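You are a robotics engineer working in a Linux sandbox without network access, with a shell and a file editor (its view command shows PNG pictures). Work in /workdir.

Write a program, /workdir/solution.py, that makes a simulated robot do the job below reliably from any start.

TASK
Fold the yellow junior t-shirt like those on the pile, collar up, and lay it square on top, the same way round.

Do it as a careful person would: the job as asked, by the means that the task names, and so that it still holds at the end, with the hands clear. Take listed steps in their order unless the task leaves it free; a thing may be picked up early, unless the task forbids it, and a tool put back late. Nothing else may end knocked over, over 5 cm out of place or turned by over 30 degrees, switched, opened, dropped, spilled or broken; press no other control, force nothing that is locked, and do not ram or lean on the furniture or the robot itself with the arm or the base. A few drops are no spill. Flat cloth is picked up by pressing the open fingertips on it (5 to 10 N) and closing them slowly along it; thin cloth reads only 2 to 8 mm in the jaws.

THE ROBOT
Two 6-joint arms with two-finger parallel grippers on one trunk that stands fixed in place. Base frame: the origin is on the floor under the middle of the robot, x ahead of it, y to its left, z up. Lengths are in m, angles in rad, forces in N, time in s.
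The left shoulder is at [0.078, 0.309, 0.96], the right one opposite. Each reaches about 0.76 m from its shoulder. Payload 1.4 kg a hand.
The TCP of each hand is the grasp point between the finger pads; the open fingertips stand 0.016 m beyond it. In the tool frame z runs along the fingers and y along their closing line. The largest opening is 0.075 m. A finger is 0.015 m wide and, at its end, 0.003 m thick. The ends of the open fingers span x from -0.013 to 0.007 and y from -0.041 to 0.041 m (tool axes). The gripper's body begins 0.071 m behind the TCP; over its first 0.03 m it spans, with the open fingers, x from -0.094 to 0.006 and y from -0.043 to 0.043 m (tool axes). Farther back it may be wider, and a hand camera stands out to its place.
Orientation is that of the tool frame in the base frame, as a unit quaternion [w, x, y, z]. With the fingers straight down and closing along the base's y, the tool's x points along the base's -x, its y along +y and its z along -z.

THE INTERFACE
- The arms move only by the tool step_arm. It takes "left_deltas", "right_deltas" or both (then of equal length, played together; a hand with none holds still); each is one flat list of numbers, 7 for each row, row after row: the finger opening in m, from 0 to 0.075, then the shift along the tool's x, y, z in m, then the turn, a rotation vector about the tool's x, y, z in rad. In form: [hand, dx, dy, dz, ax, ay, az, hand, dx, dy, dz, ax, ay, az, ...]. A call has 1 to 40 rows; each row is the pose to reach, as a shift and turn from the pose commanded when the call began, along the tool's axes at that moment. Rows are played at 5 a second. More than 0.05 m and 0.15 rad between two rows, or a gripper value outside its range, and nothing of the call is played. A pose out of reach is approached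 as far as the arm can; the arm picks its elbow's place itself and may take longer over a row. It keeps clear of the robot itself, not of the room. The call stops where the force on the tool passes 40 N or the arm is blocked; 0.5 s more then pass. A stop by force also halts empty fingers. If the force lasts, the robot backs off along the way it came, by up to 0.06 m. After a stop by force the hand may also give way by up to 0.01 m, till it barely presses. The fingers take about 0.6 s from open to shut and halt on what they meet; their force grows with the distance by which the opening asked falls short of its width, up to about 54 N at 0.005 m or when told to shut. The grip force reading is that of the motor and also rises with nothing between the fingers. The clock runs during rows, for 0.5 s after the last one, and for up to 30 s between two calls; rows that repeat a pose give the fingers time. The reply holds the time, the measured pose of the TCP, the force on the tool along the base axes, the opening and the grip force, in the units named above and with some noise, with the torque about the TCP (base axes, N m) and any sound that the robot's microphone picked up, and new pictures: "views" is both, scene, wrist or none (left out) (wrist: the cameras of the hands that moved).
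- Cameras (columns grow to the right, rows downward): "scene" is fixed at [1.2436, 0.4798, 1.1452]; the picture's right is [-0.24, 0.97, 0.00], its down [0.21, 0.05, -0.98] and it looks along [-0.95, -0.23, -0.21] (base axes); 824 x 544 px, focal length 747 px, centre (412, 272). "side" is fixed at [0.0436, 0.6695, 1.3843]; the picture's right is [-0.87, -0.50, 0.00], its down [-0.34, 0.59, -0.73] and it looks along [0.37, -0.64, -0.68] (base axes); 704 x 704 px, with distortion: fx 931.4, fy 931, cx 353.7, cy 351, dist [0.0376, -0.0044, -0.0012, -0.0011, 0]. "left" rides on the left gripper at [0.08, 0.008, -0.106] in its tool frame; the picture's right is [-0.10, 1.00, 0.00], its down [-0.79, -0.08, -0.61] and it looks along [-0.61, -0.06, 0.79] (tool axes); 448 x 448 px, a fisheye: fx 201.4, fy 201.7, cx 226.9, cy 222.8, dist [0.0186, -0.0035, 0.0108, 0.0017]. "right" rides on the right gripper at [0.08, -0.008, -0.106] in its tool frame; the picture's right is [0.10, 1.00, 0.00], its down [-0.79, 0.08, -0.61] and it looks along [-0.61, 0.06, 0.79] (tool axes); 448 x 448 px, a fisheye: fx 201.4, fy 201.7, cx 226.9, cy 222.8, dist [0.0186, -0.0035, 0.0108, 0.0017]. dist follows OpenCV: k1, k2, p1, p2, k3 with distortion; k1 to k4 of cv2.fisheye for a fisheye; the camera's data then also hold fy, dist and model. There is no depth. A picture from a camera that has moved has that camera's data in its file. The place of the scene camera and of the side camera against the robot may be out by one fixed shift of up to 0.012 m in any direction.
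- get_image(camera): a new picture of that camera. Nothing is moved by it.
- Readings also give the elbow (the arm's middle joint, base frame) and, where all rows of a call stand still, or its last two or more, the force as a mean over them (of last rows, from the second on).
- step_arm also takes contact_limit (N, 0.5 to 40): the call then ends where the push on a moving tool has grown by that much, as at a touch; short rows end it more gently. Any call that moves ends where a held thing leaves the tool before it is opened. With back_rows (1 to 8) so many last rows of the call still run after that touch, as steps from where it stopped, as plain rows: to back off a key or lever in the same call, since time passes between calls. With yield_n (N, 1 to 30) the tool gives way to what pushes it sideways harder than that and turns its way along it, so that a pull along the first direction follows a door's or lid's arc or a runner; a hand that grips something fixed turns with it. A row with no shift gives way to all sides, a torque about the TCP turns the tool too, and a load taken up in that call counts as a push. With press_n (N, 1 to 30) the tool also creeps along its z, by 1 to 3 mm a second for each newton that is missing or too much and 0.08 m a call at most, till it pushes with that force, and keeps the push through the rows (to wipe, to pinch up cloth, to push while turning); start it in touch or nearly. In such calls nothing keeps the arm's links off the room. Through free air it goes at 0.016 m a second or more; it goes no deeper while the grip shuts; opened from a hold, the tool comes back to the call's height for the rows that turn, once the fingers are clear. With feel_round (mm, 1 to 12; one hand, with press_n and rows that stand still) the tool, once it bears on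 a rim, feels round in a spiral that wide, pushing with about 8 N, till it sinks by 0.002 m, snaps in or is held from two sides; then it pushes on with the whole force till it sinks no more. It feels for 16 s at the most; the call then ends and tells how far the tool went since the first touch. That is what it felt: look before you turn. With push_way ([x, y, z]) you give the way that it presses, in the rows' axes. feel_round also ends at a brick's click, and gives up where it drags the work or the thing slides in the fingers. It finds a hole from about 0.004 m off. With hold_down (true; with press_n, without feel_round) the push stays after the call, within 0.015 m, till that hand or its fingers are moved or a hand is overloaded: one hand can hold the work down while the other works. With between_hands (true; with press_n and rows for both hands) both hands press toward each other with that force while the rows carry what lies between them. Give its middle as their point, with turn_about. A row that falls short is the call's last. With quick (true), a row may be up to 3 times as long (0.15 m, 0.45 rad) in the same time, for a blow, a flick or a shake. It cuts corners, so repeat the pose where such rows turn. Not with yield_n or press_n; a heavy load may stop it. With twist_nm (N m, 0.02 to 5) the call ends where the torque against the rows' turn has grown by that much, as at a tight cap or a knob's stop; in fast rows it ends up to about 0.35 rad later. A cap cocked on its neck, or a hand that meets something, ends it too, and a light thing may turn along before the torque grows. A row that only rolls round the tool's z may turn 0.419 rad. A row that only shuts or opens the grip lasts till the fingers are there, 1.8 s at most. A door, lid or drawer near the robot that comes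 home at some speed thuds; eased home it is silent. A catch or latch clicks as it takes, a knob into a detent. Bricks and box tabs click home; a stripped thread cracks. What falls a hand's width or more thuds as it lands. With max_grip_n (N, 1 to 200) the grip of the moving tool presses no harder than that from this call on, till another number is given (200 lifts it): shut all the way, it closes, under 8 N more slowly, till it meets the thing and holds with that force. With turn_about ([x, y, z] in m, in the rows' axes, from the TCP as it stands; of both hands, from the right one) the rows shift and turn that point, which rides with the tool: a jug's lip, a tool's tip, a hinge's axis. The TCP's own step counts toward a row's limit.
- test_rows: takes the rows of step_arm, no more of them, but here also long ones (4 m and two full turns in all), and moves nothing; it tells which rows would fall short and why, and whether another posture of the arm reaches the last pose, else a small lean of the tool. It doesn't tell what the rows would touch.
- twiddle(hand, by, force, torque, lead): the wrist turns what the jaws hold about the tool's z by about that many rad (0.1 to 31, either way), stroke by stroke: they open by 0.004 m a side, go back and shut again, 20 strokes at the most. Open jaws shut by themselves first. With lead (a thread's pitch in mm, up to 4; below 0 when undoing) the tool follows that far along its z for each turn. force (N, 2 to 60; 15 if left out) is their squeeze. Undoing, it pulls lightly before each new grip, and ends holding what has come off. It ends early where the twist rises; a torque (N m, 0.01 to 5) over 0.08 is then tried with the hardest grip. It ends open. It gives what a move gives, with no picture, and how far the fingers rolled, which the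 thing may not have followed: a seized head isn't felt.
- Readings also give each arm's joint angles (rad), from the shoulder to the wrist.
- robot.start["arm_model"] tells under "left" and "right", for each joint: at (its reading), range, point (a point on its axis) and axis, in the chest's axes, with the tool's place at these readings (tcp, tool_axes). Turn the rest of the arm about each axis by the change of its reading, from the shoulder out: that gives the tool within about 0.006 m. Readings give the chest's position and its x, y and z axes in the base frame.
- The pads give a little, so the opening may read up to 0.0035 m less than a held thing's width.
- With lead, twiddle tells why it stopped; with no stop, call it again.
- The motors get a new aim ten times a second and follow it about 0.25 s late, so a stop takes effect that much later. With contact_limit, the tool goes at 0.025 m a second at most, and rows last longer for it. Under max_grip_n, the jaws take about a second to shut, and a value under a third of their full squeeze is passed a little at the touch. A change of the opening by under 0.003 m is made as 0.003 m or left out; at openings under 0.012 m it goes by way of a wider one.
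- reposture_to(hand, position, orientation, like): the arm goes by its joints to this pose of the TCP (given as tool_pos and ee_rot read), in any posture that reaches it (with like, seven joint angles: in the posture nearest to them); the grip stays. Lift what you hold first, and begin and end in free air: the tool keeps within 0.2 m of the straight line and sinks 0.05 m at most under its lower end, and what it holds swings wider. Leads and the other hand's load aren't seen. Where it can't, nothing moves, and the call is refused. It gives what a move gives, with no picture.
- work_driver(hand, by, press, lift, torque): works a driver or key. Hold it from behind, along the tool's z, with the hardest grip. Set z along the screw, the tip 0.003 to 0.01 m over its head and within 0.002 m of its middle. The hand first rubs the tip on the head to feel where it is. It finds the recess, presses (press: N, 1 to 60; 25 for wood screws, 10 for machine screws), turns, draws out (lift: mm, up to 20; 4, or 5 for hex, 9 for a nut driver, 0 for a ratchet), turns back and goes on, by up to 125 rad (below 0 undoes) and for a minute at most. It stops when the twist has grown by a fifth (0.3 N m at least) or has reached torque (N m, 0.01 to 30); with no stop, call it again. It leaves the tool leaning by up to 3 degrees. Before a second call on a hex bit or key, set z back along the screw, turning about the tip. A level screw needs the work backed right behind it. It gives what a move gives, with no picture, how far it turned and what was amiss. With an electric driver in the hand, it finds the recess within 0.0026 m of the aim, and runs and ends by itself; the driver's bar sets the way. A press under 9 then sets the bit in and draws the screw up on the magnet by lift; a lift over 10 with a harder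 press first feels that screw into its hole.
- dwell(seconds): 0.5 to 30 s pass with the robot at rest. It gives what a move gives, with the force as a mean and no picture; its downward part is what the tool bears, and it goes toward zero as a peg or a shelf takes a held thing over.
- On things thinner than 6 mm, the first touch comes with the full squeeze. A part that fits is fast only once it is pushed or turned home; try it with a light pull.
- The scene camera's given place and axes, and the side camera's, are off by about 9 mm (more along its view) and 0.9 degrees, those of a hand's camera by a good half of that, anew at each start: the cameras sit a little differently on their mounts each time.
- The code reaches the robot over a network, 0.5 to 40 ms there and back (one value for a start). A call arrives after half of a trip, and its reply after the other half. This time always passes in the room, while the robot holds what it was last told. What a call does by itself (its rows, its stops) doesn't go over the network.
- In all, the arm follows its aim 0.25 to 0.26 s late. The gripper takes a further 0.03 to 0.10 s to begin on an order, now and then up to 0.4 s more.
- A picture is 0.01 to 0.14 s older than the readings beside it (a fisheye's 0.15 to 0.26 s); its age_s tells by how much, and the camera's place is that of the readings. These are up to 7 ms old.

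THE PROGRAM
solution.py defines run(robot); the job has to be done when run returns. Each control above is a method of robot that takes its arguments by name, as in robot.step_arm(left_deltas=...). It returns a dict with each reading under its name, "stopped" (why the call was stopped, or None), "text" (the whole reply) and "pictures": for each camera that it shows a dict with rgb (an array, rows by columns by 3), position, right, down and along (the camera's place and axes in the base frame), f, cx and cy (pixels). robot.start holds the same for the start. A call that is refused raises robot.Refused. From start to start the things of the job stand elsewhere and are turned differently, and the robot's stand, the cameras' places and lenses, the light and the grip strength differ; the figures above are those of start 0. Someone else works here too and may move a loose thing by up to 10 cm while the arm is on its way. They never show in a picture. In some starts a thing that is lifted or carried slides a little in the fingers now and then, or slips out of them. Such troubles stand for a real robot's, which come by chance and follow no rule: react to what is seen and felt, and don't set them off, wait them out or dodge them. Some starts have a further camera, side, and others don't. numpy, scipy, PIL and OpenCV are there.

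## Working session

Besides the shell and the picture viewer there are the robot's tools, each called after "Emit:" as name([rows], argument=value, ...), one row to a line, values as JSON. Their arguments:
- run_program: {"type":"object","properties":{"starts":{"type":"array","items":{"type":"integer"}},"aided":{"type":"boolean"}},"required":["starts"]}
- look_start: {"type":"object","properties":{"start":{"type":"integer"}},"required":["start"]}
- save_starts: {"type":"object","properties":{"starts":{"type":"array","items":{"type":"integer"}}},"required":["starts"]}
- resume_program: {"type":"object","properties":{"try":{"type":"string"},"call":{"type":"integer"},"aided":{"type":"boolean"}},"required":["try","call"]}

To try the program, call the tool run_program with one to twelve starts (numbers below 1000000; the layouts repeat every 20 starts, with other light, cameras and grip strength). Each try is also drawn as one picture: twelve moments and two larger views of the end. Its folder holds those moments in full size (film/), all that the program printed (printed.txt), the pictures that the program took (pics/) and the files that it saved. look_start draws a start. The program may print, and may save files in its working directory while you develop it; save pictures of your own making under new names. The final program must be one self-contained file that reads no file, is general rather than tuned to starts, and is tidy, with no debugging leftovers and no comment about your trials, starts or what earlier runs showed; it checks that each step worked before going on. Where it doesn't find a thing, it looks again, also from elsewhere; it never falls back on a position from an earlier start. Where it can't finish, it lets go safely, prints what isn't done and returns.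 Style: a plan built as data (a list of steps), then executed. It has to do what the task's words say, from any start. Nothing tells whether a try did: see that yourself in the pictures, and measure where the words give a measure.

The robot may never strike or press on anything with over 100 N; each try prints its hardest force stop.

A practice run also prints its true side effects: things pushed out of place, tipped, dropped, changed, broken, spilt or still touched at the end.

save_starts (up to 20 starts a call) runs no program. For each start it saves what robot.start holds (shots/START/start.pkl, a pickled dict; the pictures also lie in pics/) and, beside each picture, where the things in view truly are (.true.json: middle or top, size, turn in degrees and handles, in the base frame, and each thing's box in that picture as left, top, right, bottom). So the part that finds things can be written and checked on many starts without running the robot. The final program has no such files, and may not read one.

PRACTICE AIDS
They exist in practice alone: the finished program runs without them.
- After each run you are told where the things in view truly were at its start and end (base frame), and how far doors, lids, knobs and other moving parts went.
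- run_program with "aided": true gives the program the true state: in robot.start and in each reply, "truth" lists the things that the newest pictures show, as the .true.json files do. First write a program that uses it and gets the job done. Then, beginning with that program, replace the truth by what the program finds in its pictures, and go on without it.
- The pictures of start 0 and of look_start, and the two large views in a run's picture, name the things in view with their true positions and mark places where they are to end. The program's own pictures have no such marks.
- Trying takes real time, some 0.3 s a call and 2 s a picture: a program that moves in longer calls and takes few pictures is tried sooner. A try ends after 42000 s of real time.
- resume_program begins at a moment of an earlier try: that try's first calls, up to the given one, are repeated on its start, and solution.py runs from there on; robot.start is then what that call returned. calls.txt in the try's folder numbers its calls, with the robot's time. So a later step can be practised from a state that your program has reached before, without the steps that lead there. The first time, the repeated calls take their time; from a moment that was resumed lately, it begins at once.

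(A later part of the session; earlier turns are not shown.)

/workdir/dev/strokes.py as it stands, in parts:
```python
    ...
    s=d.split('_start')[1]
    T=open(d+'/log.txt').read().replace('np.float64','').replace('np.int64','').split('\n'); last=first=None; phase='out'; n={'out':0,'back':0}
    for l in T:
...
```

Emit:
run_program(starts=[104,106,118,114,113,103,124,126,110,116,119,107], aided=true)

```text
start 104: the program ran to its end; ended at 501 s after 248 calls; force stops 0; side effects: none; picture: runs/095_start104/film.png
truly, at the start (base frame, m): yellow junior t-shirt middle [0.45, 0.074, 0.77], its own corners (two of the hem, then the upper outer ends) [[0.423, 0.049, 0.742], [0.469, 0.059, 0.742], [0.532, 0.033, 0.741], [0.387, 0.146, 0.741]], the middle of its top edge [0.49, 0.125, 0.741], 20% lying open
truly, at the end (base frame, m): yellow junior t-shirt middle [0.683, -0.076, 0.814], its own corners (two of the hem, then the upper outer ends) [[0.686, 0.011, 0.806], [0.761, -0.041, 0.807], [0.698, -0.072, 0.815], [0.674, 0.005, 0.816]], the middle of its top edge [0.755, 0.022, 0.8], 31% lying open; folded yellow t-shirt middle [0.683, -0.076, 0.792], turned -36.0 degrees; folded yellow t-shirt middle [0.683, -0.072, 0.771], turned -35.0 degrees; folded yellow t-shirt middle [0.689, -0.072, 0.75], turned -35.0 degrees
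The shirt lies folded on the pile.

start 106: the program ran to its end; ended at 577 s after 275 calls; force stops 0; side effects: none; picture: runs/095_start106/film.png
truly, at the start (base frame, m): yellow junior t-shirt middle [0.441, 0.092, 0.77], its own corners (two of the hem, then the upper outer ends) [[0.41, 0.074, 0.742], [0.457, 0.073, 0.742], [0.513, 0.035, 0.741], [0.395, 0.176, 0.741]], the middle of its top edge [0.491, 0.134, 0.741], 21% lying open
truly, at the end (base frame, m): yellow junior t-shirt middle [0.68, 0.021, 0.815], its own corners (two of the hem, then the upper outer ends) [[0.733, 0.097, 0.806], [0.752, 0.039, 0.812], [0.711, 0.052, 0.803], [0.71, 0.041, 0.823]], the middle of its top edge [0.77, 0.072, 0.804], 28% lying open; folded yellow t-shirt middle [0.679, 0.016, 0.792], turned -65.0 degrees; folded yellow t-shirt middle [0.68, 0.013, 0.771], turned -64.0 degrees; folded yellow t-shirt middle [0.685, 0.011, 0.75], turned -64.0 degrees
Could not fold the shirt in half: a hand got too little cloth
The shirt lies folded on the pile.

start 118: the program ran to its end; ended at 384 s after 151 calls; force stops 0; side effects: none; picture: runs/095_start118/film.png
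truly, at the start (base frame, m): yellow junior t-shirt middle [0.371, 0.094, 0.77], its own corners (two of the hem, then the upper outer ends) [[0.343, 0.07, 0.742], [0.39, 0.079, 0.742], [0.452, 0.052, 0.741], [0.31, 0.168, 0.741]], the middle of its top edge [0.412, 0.145, 0.741], 21% lying open; folded yellow t-shirt middle [0.639, -0.129, 0.792], turned -19.0 degrees; folded yellow t-shirt middle [0.642, -0.133, 0.771], turned -18.0 degrees; folded yellow t-shirt middle [0.649, -0.129, 0.75], turned -21.0 degrees
truly, at the end (base frame, m): yellow junior t-shirt middle [0.648, -0.124, 0.815], its own corners (two of the hem, then the upper outer ends) [[0.641, -0.042, 0.804], [0.719, -0.066, 0.812], [0.653, -0.076, 0.803], [0.687, -0.111, 0.818]], the middle of its top edge [0.682, -0.045, 0.807], 28% lying open; folded yellow t-shirt middle [0.65, -0.128, 0.792], turned -16.0 degrees; folded yellow t-shirt middle [0.653, -0.131, 0.771], turned -15.0 degrees; folded yellow t-shirt middle [0.659, -0.129, 0.75], turned -17.0 degrees
The shirt lies folded on the pile.

start 114: the program ran to its end; ended at 527 s after 249 calls; force stops 0; side effects: none; picture: runs/095_start114/film.png
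truly, at the start (base frame, m): yellow junior t-shirt middle [0.286, -0.206, 0.77], its own corners (two of the hem, then the upper outer ends) [[0.251, -0.215, 0.742], [0.297, -0.229, 0.742], [0.34, -0.281, 0.741], [0.265, -0.113, 0.741]], the middle of its top edge [0.346, -0.18, 0.741], 21% lying open; folded yellow t-shirt middle [0.291, -0.421, 0.792], turned -77.0 degrees; folded yellow t-shirt middle [0.29, -0.417, 0.771], turned -76.0 degrees; folded yellow t-shirt middle [0.298, -0.42, 0.75], turned -79.0 degrees
truly, at the end (base frame, m): yellow junior t-shirt middle [0.29, -0.421, 0.813], its own corners (two of the hem, then the upper outer ends) [[0.339, -0.385, 0.812], [0.36, -0.44, 0.809], [0.352, -0.41, 0.803], [0.325, -0.455, 0.812]], the middle of its top edge [0.412, -0.393, 0.79], 31% lying open; folded yellow t-shirt middle [0.294, -0.429, 0.792], turned -79.0 degrees; folded yellow t-shirt middle [0.296, -0.423, 0.771], turned -78.0 degrees; folded yellow t-shirt middle [0.296, -0.423, 0.75], turned -77.0 degrees
The shirt lies folded on the pile.

start 113: the program ran to its end; ended at 446 s after 189 calls; force stops 0; side effects: none; picture: runs/095_start113/film.png
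truly, at the start (base frame, m): yellow junior t-shirt middle [0.534, 0.145, 0.77], its own corners (two of the hem, then the upper outer ends) [[0.498, 0.152, 0.742], [0.533, 0.12, 0.742], [0.55, 0.055, 0.741], [0.555, 0.238, 0.741]], the middle of its top edge [0.599, 0.142, 0.741], 20% lying open; folded yellow t-shirt middle [0.504, -0.154, 0.792], turned -104.0 degrees; folded yellow t-shirt middle [0.502, -0.159, 0.771], turned -103.0 degrees; folded yellow t-shirt middle [0.507, -0.164, 0.75], turned -105.0 degrees
truly, at the end (base frame, m): yellow junior t-shirt middle [0.506, -0.142, 0.813], its own corners (two of the hem, then the upper outer ends) [[0.585, -0.13, 0.804], [0.585, -0.197, 0.809], [0.547, -0.133, 0.803], [0.538, -0.189, 0.813]], the middle of its top edge [0.621, -0.167, 0.804], 29% lying open; folded yellow t-shirt middle [0.51, -0.149, 0.792], turned -101.0 degrees; folded yellow t-shirt middle [0.509, -0.156, 0.771], turned -100.0 degrees; folded yellow t-shirt middle [0.512, -0.16, 0.75], turned -101.0 degrees
The shirt lies folded on the pile.

start 103: the program ran to its end; ended at 489 s after 235 calls; force stops 0; side effects: none; picture: runs/095_start103/film.png
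truly, at the start (base frame, m): yellow junior t-shirt middle [0.59, -0.16, 0.77], its own corners (two of the hem, then the upper outer ends) [[0.555, -0.171, 0.742], [0.601, -0.181, 0.742], [0.648, -0.231, 0.741], [0.563, -0.068, 0.741]], the middle of its top edge [0.648, -0.13, 0.741], 21% lying open; folded yellow t-shirt middle [0.514, -0.533, 0.792], turned -102.0 degrees; folded yellow t-shirt middle [0.512, -0.54, 0.771], turned -101.0 degrees
truly, at the end (base frame, m): yellow junior t-shirt middle [0.535, -0.525, 0.814], its own corners (two of the hem, then the upper outer ends) [[0.615, -0.533, 0.804], [0.606, -0.566, 0.811], [0.589, -0.529, 0.803], [0.535, -0.579, 0.814]], the middle of its top edge [0.646, -0.553, 0.801], 28% lying open; folded yellow t-shirt middle [0.532, -0.529, 0.792], turned -107.0 degrees; folded yellow t-shirt middle [0.53, -0.532, 0.771], turned -106.0 degrees; folded yellow t-shirt middle [0.533, -0.536, 0.75], turned -106.0 degrees
The shirt lies folded on the pile.

start 124: the program ran to its end; ended at 447 s after 214 calls; force stops 0; side effects: none; picture: runs/095_start124/film.png
truly, at the start (base frame, m): yellow junior t-shirt middle [0.45, 0.074, 0.77], its own corners (two of the hem, then the upper outer ends) [[0.423, 0.049, 0.742], [0.469, 0.059, 0.742], [0.532, 0.033, 0.741], [0.387, 0.146, 0.741]], the middle of its top edge [0.49, 0.125, 0.741], 20% lying open
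truly, at the end (base frame, m): yellow junior t-shirt middle [0.692, -0.084, 0.815], its own corners (two of the hem, then the upper outer ends) [[0.714, 0.012, 0.804], [0.758, -0.037, 0.804], [0.719, -0.059, 0.803], [0.728, -0.084, 0.818]], the middle of its top edge [0.756, 0.009, 0.802], 30% lying open; folded yellow t-shirt middle [0.69, -0.087, 0.792], turned -38.0 degrees; folded yellow t-shirt middle [0.689, -0.083, 0.771], turned -37.0 degrees; folded yellow t-shirt middle [0.694, -0.082, 0.75], turned -38.0 degrees
The shirt lies folded on the pile.

start 126: the program ran to its end; ended at 540 s after 258 calls; force stops 0; side effects: none; picture: runs/095_start126/film.png
truly, at the start (base frame, m): yellow junior t-shirt middle [0.441, 0.092, 0.77], its own corners (two of the hem, then the upper outer ends) [[0.41, 0.074, 0.742], [0.457, 0.073, 0.742], [0.513, 0.035, 0.741], [0.395, 0.176, 0.741]], the middle of its top edge [0.491, 0.134, 0.741], 21% lying open
truly, at the end (base frame, m): yellow junior t-shirt middle [0.683, 0.023, 0.814], its own corners (two of the hem, then the upper outer ends) [[0.73, 0.087, 0.806], [0.775, 0.023, 0.813], [0.706, 0.057, 0.803], [0.722, 0.014, 0.811]], the middle of its top edge [0.763, 0.069, 0.804], 30% lying open; folded yellow t-shirt middle [0.685, 0.017, 0.792], turned -58.0 degrees; folded yellow t-shirt middle [0.688, 0.012, 0.771], turned -56.0 degrees; folded yellow t-shirt middle [0.694, 0.01, 0.75], turned -57.0 degrees
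The shirt lies folded on the pile.

start 110: the program ran to its end; ended at 447 s after 198 calls; force stops 0; side effects: none; picture: runs/095_start110/film.png
truly, at the start (base frame, m): yellow junior t-shirt middle [0.37, -0.038, 0.77], its own corners (two of the hem, then the upper outer ends) [[0.334, -0.039, 0.742], [0.374, -0.062, 0.742], [0.405, -0.123, 0.741], [0.371, 0.057, 0.741]], the middle of its top edge [0.434, -0.027, 0.741], 20% lying open; folded yellow t-shirt middle [0.43, -0.311, 0.792], turned -92.0 degrees; folded yellow t-shirt middle [0.429, -0.311, 0.771], turned -91.0 degrees; folded yellow t-shirt middle [0.434, -0.319, 0.75], turned -93.0 degrees
truly, at the end (base frame, m): yellow junior t-shirt middle [0.433, -0.301, 0.814], its own corners (two of the hem, then the upper outer ends) [[0.521, -0.255, 0.804], [0.514, -0.324, 0.805], [0.487, -0.281, 0.803], [0.465, -0.334, 0.812]], the middle of its top edge [0.548, -0.289, 0.799], 30% lying open; folded yellow t-shirt middle [0.428, -0.304, 0.792], turned -91.0 degrees; folded yellow t-shirt middle [0.428, -0.305, 0.771], turned -91.0 degrees; folded yellow t-shirt middle [0.431, -0.309, 0.75], turned -91.0 degrees
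Could not slide the pile to where both hands reach it: a move ended early (stopped in row 4 (left hand): the arm was blocked (hand on something outside); the commanded pose is now the measured one)
The shirt lies folded on the pile.

start 116: the program ran to its end; ended at 305 s after 136 calls; force stops 0; side effects: none; picture: runs/095_start116/film.png
truly, at the start (base frame, m): yellow junior t-shirt middle [0.409, -0.032, 0.77], its own corners (two of the hem, then the upper outer ends) [[0.375, -0.045, 0.742], [0.421, -0.053, 0.742], [0.47, -0.1, 0.741], [0.378, 0.058, 0.741]], the middle of its top edge [0.466, 0.0, 0.741], 21% lying open; folded yellow t-shirt middle [0.485, -0.338, 0.792], turned -94.0 degrees; folded yellow t-shirt middle [0.484, -0.34, 0.771], turned -92.0 degrees; folded yellow t-shirt middle [0.49, -0.347, 0.75], turned -95.0 degrees
truly, at the end (base frame, m): yellow junior t-shirt middle [0.444, 0.228, 0.762], its own corners (two of the hem, then the upper outer ends) [[0.463, 0.296, 0.747], [0.309, 0.327, 0.75], [0.318, 0.214, 0.745], [0.528, 0.27, 0.743]], the middle of its top edge [0.415, 0.239, 0.742], 26% lying open; folded yellow t-shirt middle [0.47, -0.337, 0.792], turned -98.0 degrees; folded yellow t-shirt middle [0.469, -0.343, 0.771], turned -97.0 degrees; folded yellow t-shirt middle [0.474, -0.347, 0.75], turned -98.0 degrees
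Could not fold the shirt in half: a move ended early (stopped in row 19 (right hand): the held thing left the tool; the commanded pose is now the measured one)
Could not open the shirt out: the hands cannot reach the shirt
Could not open the shirt out: the hands cannot reach the shirt
Could not open the shirt out: the hands cannot reach the shirt
Could not open the shirt out: the hands cannot reach the shirt
Not done: open the shirt out; spread the shirt flat; slide the pile to where both hands reach it; fold the shirt in half; fold its sides under and lay it on the pile; pat the folded shirt even

start 119: the program ran to its end; ended at 410 s after 175 calls; force stops 0; side effects: none; picture: runs/095_start119/film.png
truly, at the start (base frame, m): yellow junior t-shirt middle [0.517, -0.099, 0.77], its own corners (two of the hem, then the upper outer ends) [[0.482, -0.091, 0.742], [0.516, -0.123, 0.742], [0.53, -0.19, 0.741], [0.541, -0.007, 0.741]], the middle of its top edge [0.582, -0.103, 0.741], 21% lying open; folded yellow t-shirt middle [0.451, -0.468, 0.792], turned -118.0 degrees; folded yellow t-shirt middle [0.447, -0.463, 0.771], turned -116.0 degrees; folded yellow t-shirt middle [0.45, -0.472, 0.75], turned -119.0 degrees
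truly, at the end (base frame, m): yellow junior t-shirt middle [0.437, -0.457, 0.814], its own corners (two of the hem, then the upper outer ends) [[0.514, -0.452, 0.81], [0.48, -0.516, 0.81], [0.472, -0.463, 0.81], [0.457, -0.506, 0.818]], the middle of its top edge [0.549, -0.512, 0.798], 32% lying open; folded yellow t-shirt middle [0.44, -0.46, 0.792], turned -117.0 degrees; folded yellow t-shirt middle [0.438, -0.456, 0.771], turned -116.0 degrees; folded yellow t-shirt middle [0.438, -0.459, 0.75], turned -116.0 degrees
The shirt lies folded on the pile.

start 107: the program ran to its end; ended at 433 s after 200 calls; force stops 0; side effects: none; picture: runs/095_start107/film.png
truly, at the start (base frame, m): yellow junior t-shirt middle [0.558, 0.028, 0.77], its own corners (two of the hem, then the upper outer ends) [[0.527, 0.009, 0.742], [0.574, 0.01, 0.742], [0.632, -0.026, 0.741], [0.509, 0.11, 0.741]], the middle of its top edge [0.606, 0.072, 0.741], 20% lying open; folded yellow t-shirt middle [0.557, -0.33, 0.792], turned -103.0 degrees; folded yellow t-shirt middle [0.555, -0.336, 0.771], turned -102.0 degrees
truly, at the end (base frame, m): yellow junior t-shirt middle [0.578, -0.329, 0.813], its own corners (two of the hem, then the upper outer ends) [[0.67, -0.317, 0.812], [0.654, -0.362, 0.809], [0.644, -0.325, 0.803], [0.587, -0.369, 0.817]], the middle of its top edge [0.695, -0.342, 0.809], 29% lying open; folded yellow t-shirt middle [0.579, -0.336, 0.792], turned -104.0 degrees; folded yellow t-shirt middle [0.578, -0.341, 0.771], turned -103.0 degrees; folded yellow t-shirt middle [0.58, -0.343, 0.75], turned -100.0 degrees
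The shirt lies folded on the pile.
```

```bash
cd /workdir; cd dev; cat laid.py; rm -f ../v/s.png; python3 laid.py L 300 095_start104 095_start106 095_start118 095_start114 095_start113 095_start103 095_start124 095_start126 095_start110 095_start119 095_start107; ls ../v
```

```text
#!/usr/bin/env python3
"""laid.py MODE size rundirs: top views (collar up) of the half-folded (h), laid (l) state, raw pictures (r); prints sizes against the pile"""
from devrun import *
from geo import sheet
def top(v,place,z,R,n=400):
    a=np.linspace(R,-R,n); g=np.stack(np.meshgrid(a,a,[0.],indexing='ij'),-1)[:,:,0]@turn(2,place.heading).T+at(place.middle,z)
    return v.sample(v.rgb,g).astype('u1'),lambda p:tuple(((R-((np.array(p)[:3]-at(place.middle,0))@turn(2,place.heading))[1::-1])/(2*R)*(n-1)).astype(int).tolist())
def rel(p,pl): return np.round((np.array(p)-at(pl.middle,PILE_TOP))@turn(2,pl.heading)*1e3).astype(int).tolist()
if __name__=='__main__':
  ims=[]; mode=sys.argv[1]
  for run in sys.argv[3:]:
    if '_' not in run: runs=[os.path.basename(d) for d in sorted(glob.glob(f'/workdir/runs/{int(run):03d}_start*'))]
    else: runs=[run]
    for run in runs:
      for k in mode:
        try: job,_=load(run,{'h':'print','l':'laid','r':'laid','L':'laid','R':'laid'}[k])
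        except IndexError: continue
        sh,pl=truth(job); V=job.calibration.views[-4:]; V=sorted(V,key=lambda v:length(at(v.position-job.middle,0)))
        if k in'rR':
            for v in (V if k=='R' else V[-1:]):
                c=v.pixels(at(pl.middle,.8)); ims.append(cv2.resize(cv2.getRectSubPix(v.rgb,(230,230),tuple(map(float,c))),(400,400),interpolation=cv2.INTER_CUBIC))
            continue
        place=Place(job.middle,job.half_site.heading) if k=='h' else pl
        for v in V[:2 if k=='L' else 1]:
            im,px=top(v,place,.755 if k=='h' else .825,.25 if k=='h' else .16)
            if k!='h': cv2.polylines(im,[np.array([px(p) for p in pile_points(pl)[[0,2,8,6]]])],True,(255,0,255),1)
            for p,c in zip(list(sh['own_corners'])+[sh['neck']],[(0,0,0),(0,0,0),(255,0,0),(0,0,255),(255,255,255)]): cv2.circle(im,px(p),3,c,-1)
            for p in sh['corners']: cv2.circle(im,px(p),3,(0,255,255),1)
            cv2.putText(im,run.replace('_start','/'),(5,18),0,.6,(255,255,255),2); ims.append(im)
        if k in 'lL': print(run,'mid',rel(sh['centre'],pl),'size',sh.get('size'),'yaw',sh.get('yaw'),'corners',[rel(p,pl) for p in sh['corners']],'top',sh['top_z'])
  sheet(ims,4,'/workdir/v/s.png',int(sys.argv[2]))
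095_start104 mid [0, 0, 12] size None yaw None corners [[97, 105, 13], [-91, 83, 18], [-105, -89, 21], [105, -99, 0]] top 0.84
095_start106 mid [3, 4, 13] size None yaw None corners [[107, 95, 4], [-97, 91, 28], [-92, -82, 16], [101, -88, 10]] top 0.839
095_start118 mid [3, 3, 13] size None yaw None corners [[109, 96, 4], [-98, 95, 13], [-96, -75, 20], [98, -104, 9]] top 0.842
095_start114 mid [-2, 9, 11] size None yaw None corners [[105, 97, 3], [-110, 103, 12], [-113, -68, 9], [117, -93, 1]] top 0.828
095_start113 mid [-6, 6, 11] size None yaw None corners [[100, 102, 13], [-102, 98, 18], [-111, -74, 16], [97, -90, 20]] top 0.831
095_start103 mid [2, 5, 12] size None yaw None corners [[108, 96, 7], [-104, 93, 18], [-104, -59, 10], [109, -88, 7]] top 0.833
095_start124 mid [4, 0, 13] size None yaw None corners [[108, 97, 12], [-96, 90, 24], [-96, -83, 14], [100, -98, 7]] top 0.835
095_start126 mid [1, 6, 12] size None yaw None corners [[104, 108, 1], [-101, 91, 19], [-90, -82, 15], [119, -89, 5]] top 0.838
095_start110 mid [5, 3, 12] size None yaw None corners [[116, -95, 12], [101, 113, 8], [-101, 91, 13], [-99, -83, 21]] top 0.836
095_start119 mid [-5, 2, 12] size None yaw None corners [[107, 103, 7], [-107, 97, 10], [-117, -67, 24], [110, -93, 13]] top 0.831
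095_start107 mid [-3, 5, 11] size None yaw None corners [[97, 104, 12], [-106, 92, 12], [-109, -66, 23], [112, -91, 5]] top 0.831
a.png
hands0.png
hands1.png
s.png
s1.png
s2.png
scenes0.png
scenes1.png
t.png
tables.png
```

View /workdir/v/s.png

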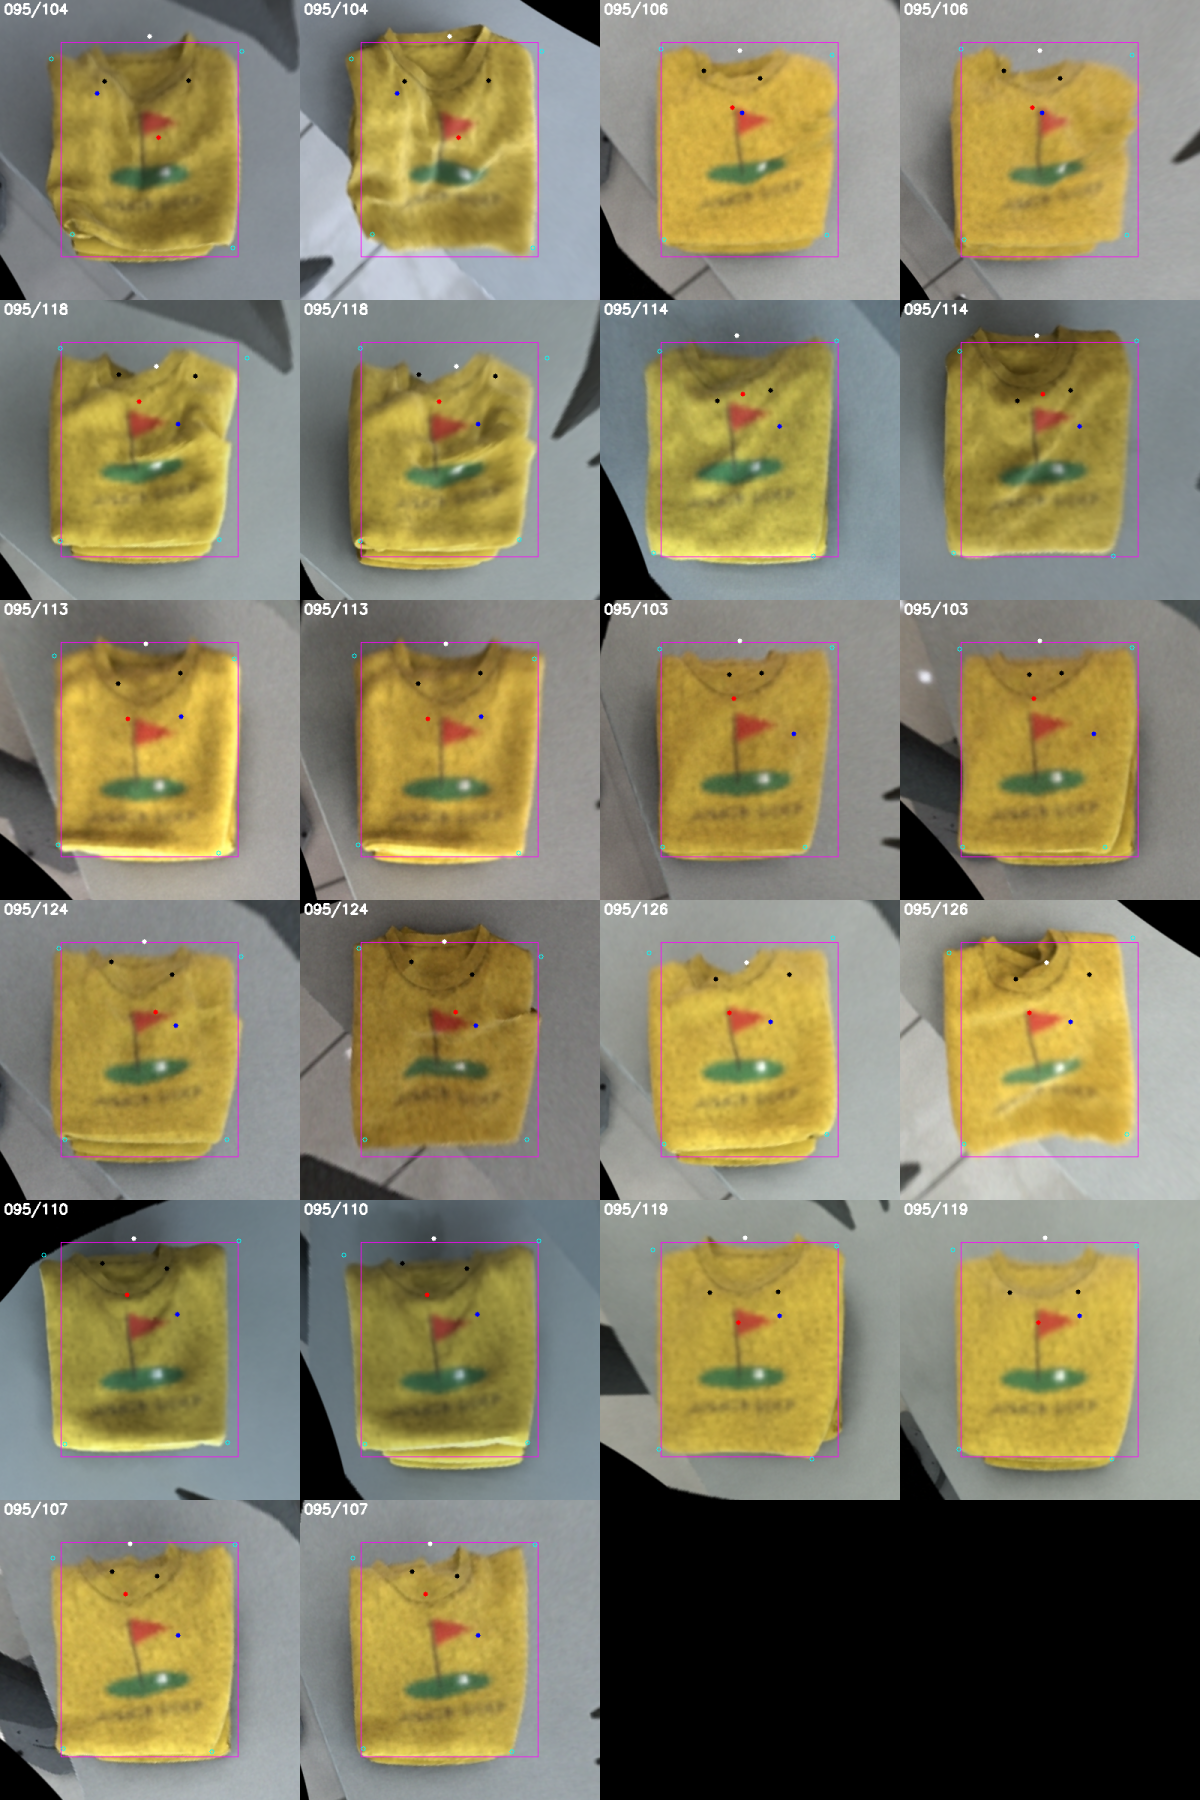

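```bash
cd /workdir/dev; rm -f ../v/s.png; python3 laid.py h 300 095_start104 095_start106 095_start118 095_start124 095_start126 095_start114 095_start110 095_start113; for s in 104 106 118 124 126 110; do echo == $s; grep -A60 ">> fold_in_half" ../runs/095_start$s/log.txt | grep "took\|take\|half\|edge\|width\|bulges\|flat" | sed 's/Place(middle=array//; s/0\././g; s/np.float64//g' | cut -c1-170 | head -12; done
```

```text
== 104
>> fold_in_half
   flat ([.553, .253, .   ]), heading=(-.26949353760062167)) [-.159  .162] 1.0 .13272399999999998
   take cost .06
   took [.0022, .0017]
   width .276 tension .010
   width .296 tension .012
   half ([.451, .167, .   ]), heading=(.8097709840596989)) -.12829311979052596 .11343532395125204 ((-.12829311979052596), (.11343532395125204)) 1.0
   edge -.126
   take cost .03
   took [.0058, .0065]
   bulges [array([-2., 74.]), array([-48.,  7.]), array([-9., -52.]), array([44., 76.]), array([-96.,  48.]), array([  ., -56.])]
== 106
>> fold_in_half
   flat ([.554, .247, .   ]), heading=(-.29120768769699173)) [-.154  .164] 1.0 .13461199999999998
   take cost .06
   took [.0035, .0]
>> fold_in_half
   flat ([.534, .229, .   ]), heading=(-.30635617454291153)) [-.153  .175] 1.0 .135848
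   take cost .01
   took [.0035, .0029]
   width .284 tension .006
   width .304 tension .013
   half ([.459, .185, .   ]), heading=(.7982555422454675)) -.12575771359102586 .10916713293286917 ((-.12575771359102586), (.10916713293286917)) 1.0
   edge -.125
== 118
>> fold_in_half
   flat ([.561, .247, .   ]), heading=(.012940420095508241)) [-.161  .158] 1.0 .12946
   take cost .05
   took [.0038, .003]
   width .275 tension .007
   width .295 tension .011
   half ([.448, .161, .   ]), heading=(.7860130818392127)) -.12372331221717894 .11033232555018806 ((-.12372331221717894), (.11033232555018806)) 1.0
   edge -.124
   take cost .06
   took [.0065, .0061]
   bulges [array([ -8., -27.]), array([-53., -18.]), array([ 47., -34.]), array([-77.,  82.]), array([-21.,  16.]), array([ -2., -72.]), array([55., 1.]), array([36., 53.
== 124
>> fold_in_half
   flat ([.556, .262, .   ]), heading=(-.252893376545531)) [-.154  .163] 1.0 .130352
   take cost .11
   took [.0027, .0028]
   width .273 tension .007
   width .293 tension .014
   half ([.448, .158, .   ]), heading=(.8091451901505089)) -.12208528130635773 .10891033462764578 ((-.12208528130635773), (.10891033462764578)) 1.0
   edge -.121
   take cost .02
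   took [.0063, .0064]
   bulges [array([ 27., -3.]), array([24., 16.]), array([-63.,  79.]), array([35., 59.]), array([  7., -72.])]
== 126
>> fold_in_half
   flat ([.552, .247, .   ]), heading=(-.23908039583944202)) [-.154  .164] 1.0 .13211599999999998
   take cost .06
   took [.0032, .0019]
   width .274 tension .001
   width .294 tension .008
   width .314 tension .018
   half ([.442, .161, .   ]), heading=(.7853981633974485)) -.12033950280056786 .11247461469752214 ((-.12033950280056786), (.11247461469752214)) 1.0
   edge -.120
   take cost .06
   took [.006, .0058]
   bulges [array([-89.,  72.]), array([-79., -54.]), array([-44.,  82.]), array([52., 4.]), array([36., 82.])]
== 110
>> fold_in_half
   flat ([.567, .051, .   ]), heading=(.02332293445214073)) [-.158  .166] 1.0 .127268
   take cost .00
   took [.0041, .003]
   width .280 tension .011
   half ([.503, .011, .   ]), heading=(.9932546102164045)) -.12142450915340042 .10661161955767055 ((-.12142450915340042), (.10661161955767055)) 1.0
   edge -.118
   take cost .04
   took [.0067, .0067]
   bulges [array([-8.,  76.])]
   bulges []
```

View /workdir/v/s.png

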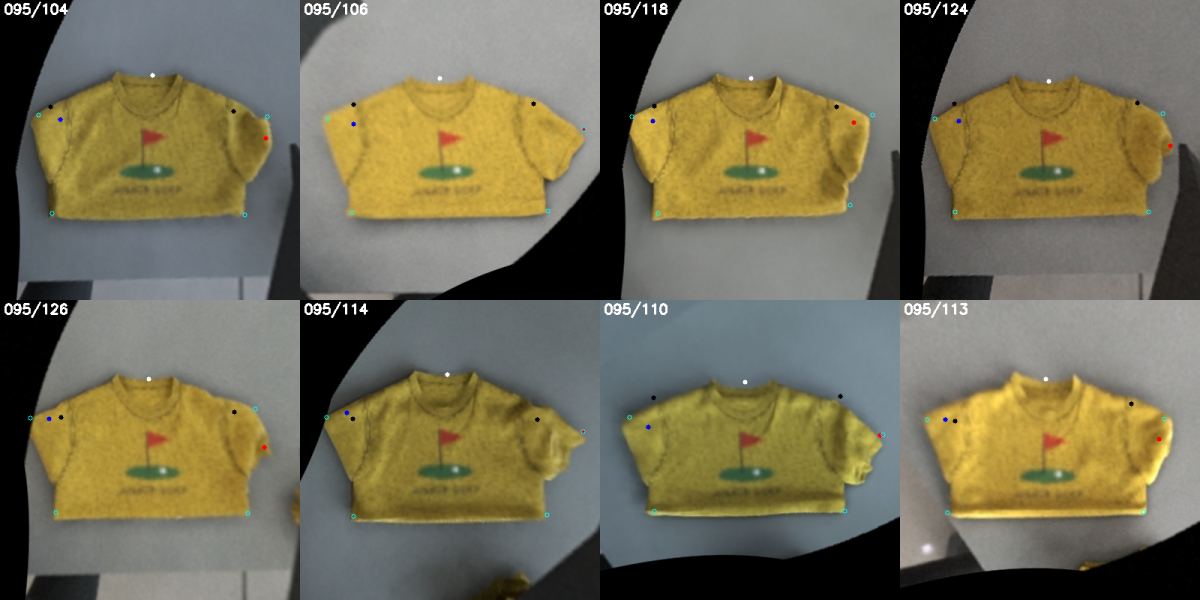

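```bash
cd /workdir; ls; wc -l src/*.py
```

```text
dev
pics
runs
shots
solution.py
src
start0
v
  103 src/a_head.py
  449 src/b_arm.py
  247 src/c_view.py
  228 src/d_find.py
  172 src/e_push.py
  118 src/f_site.py
  341 src/g_job.py
   47 src/h_plan.py
 1705 total
```

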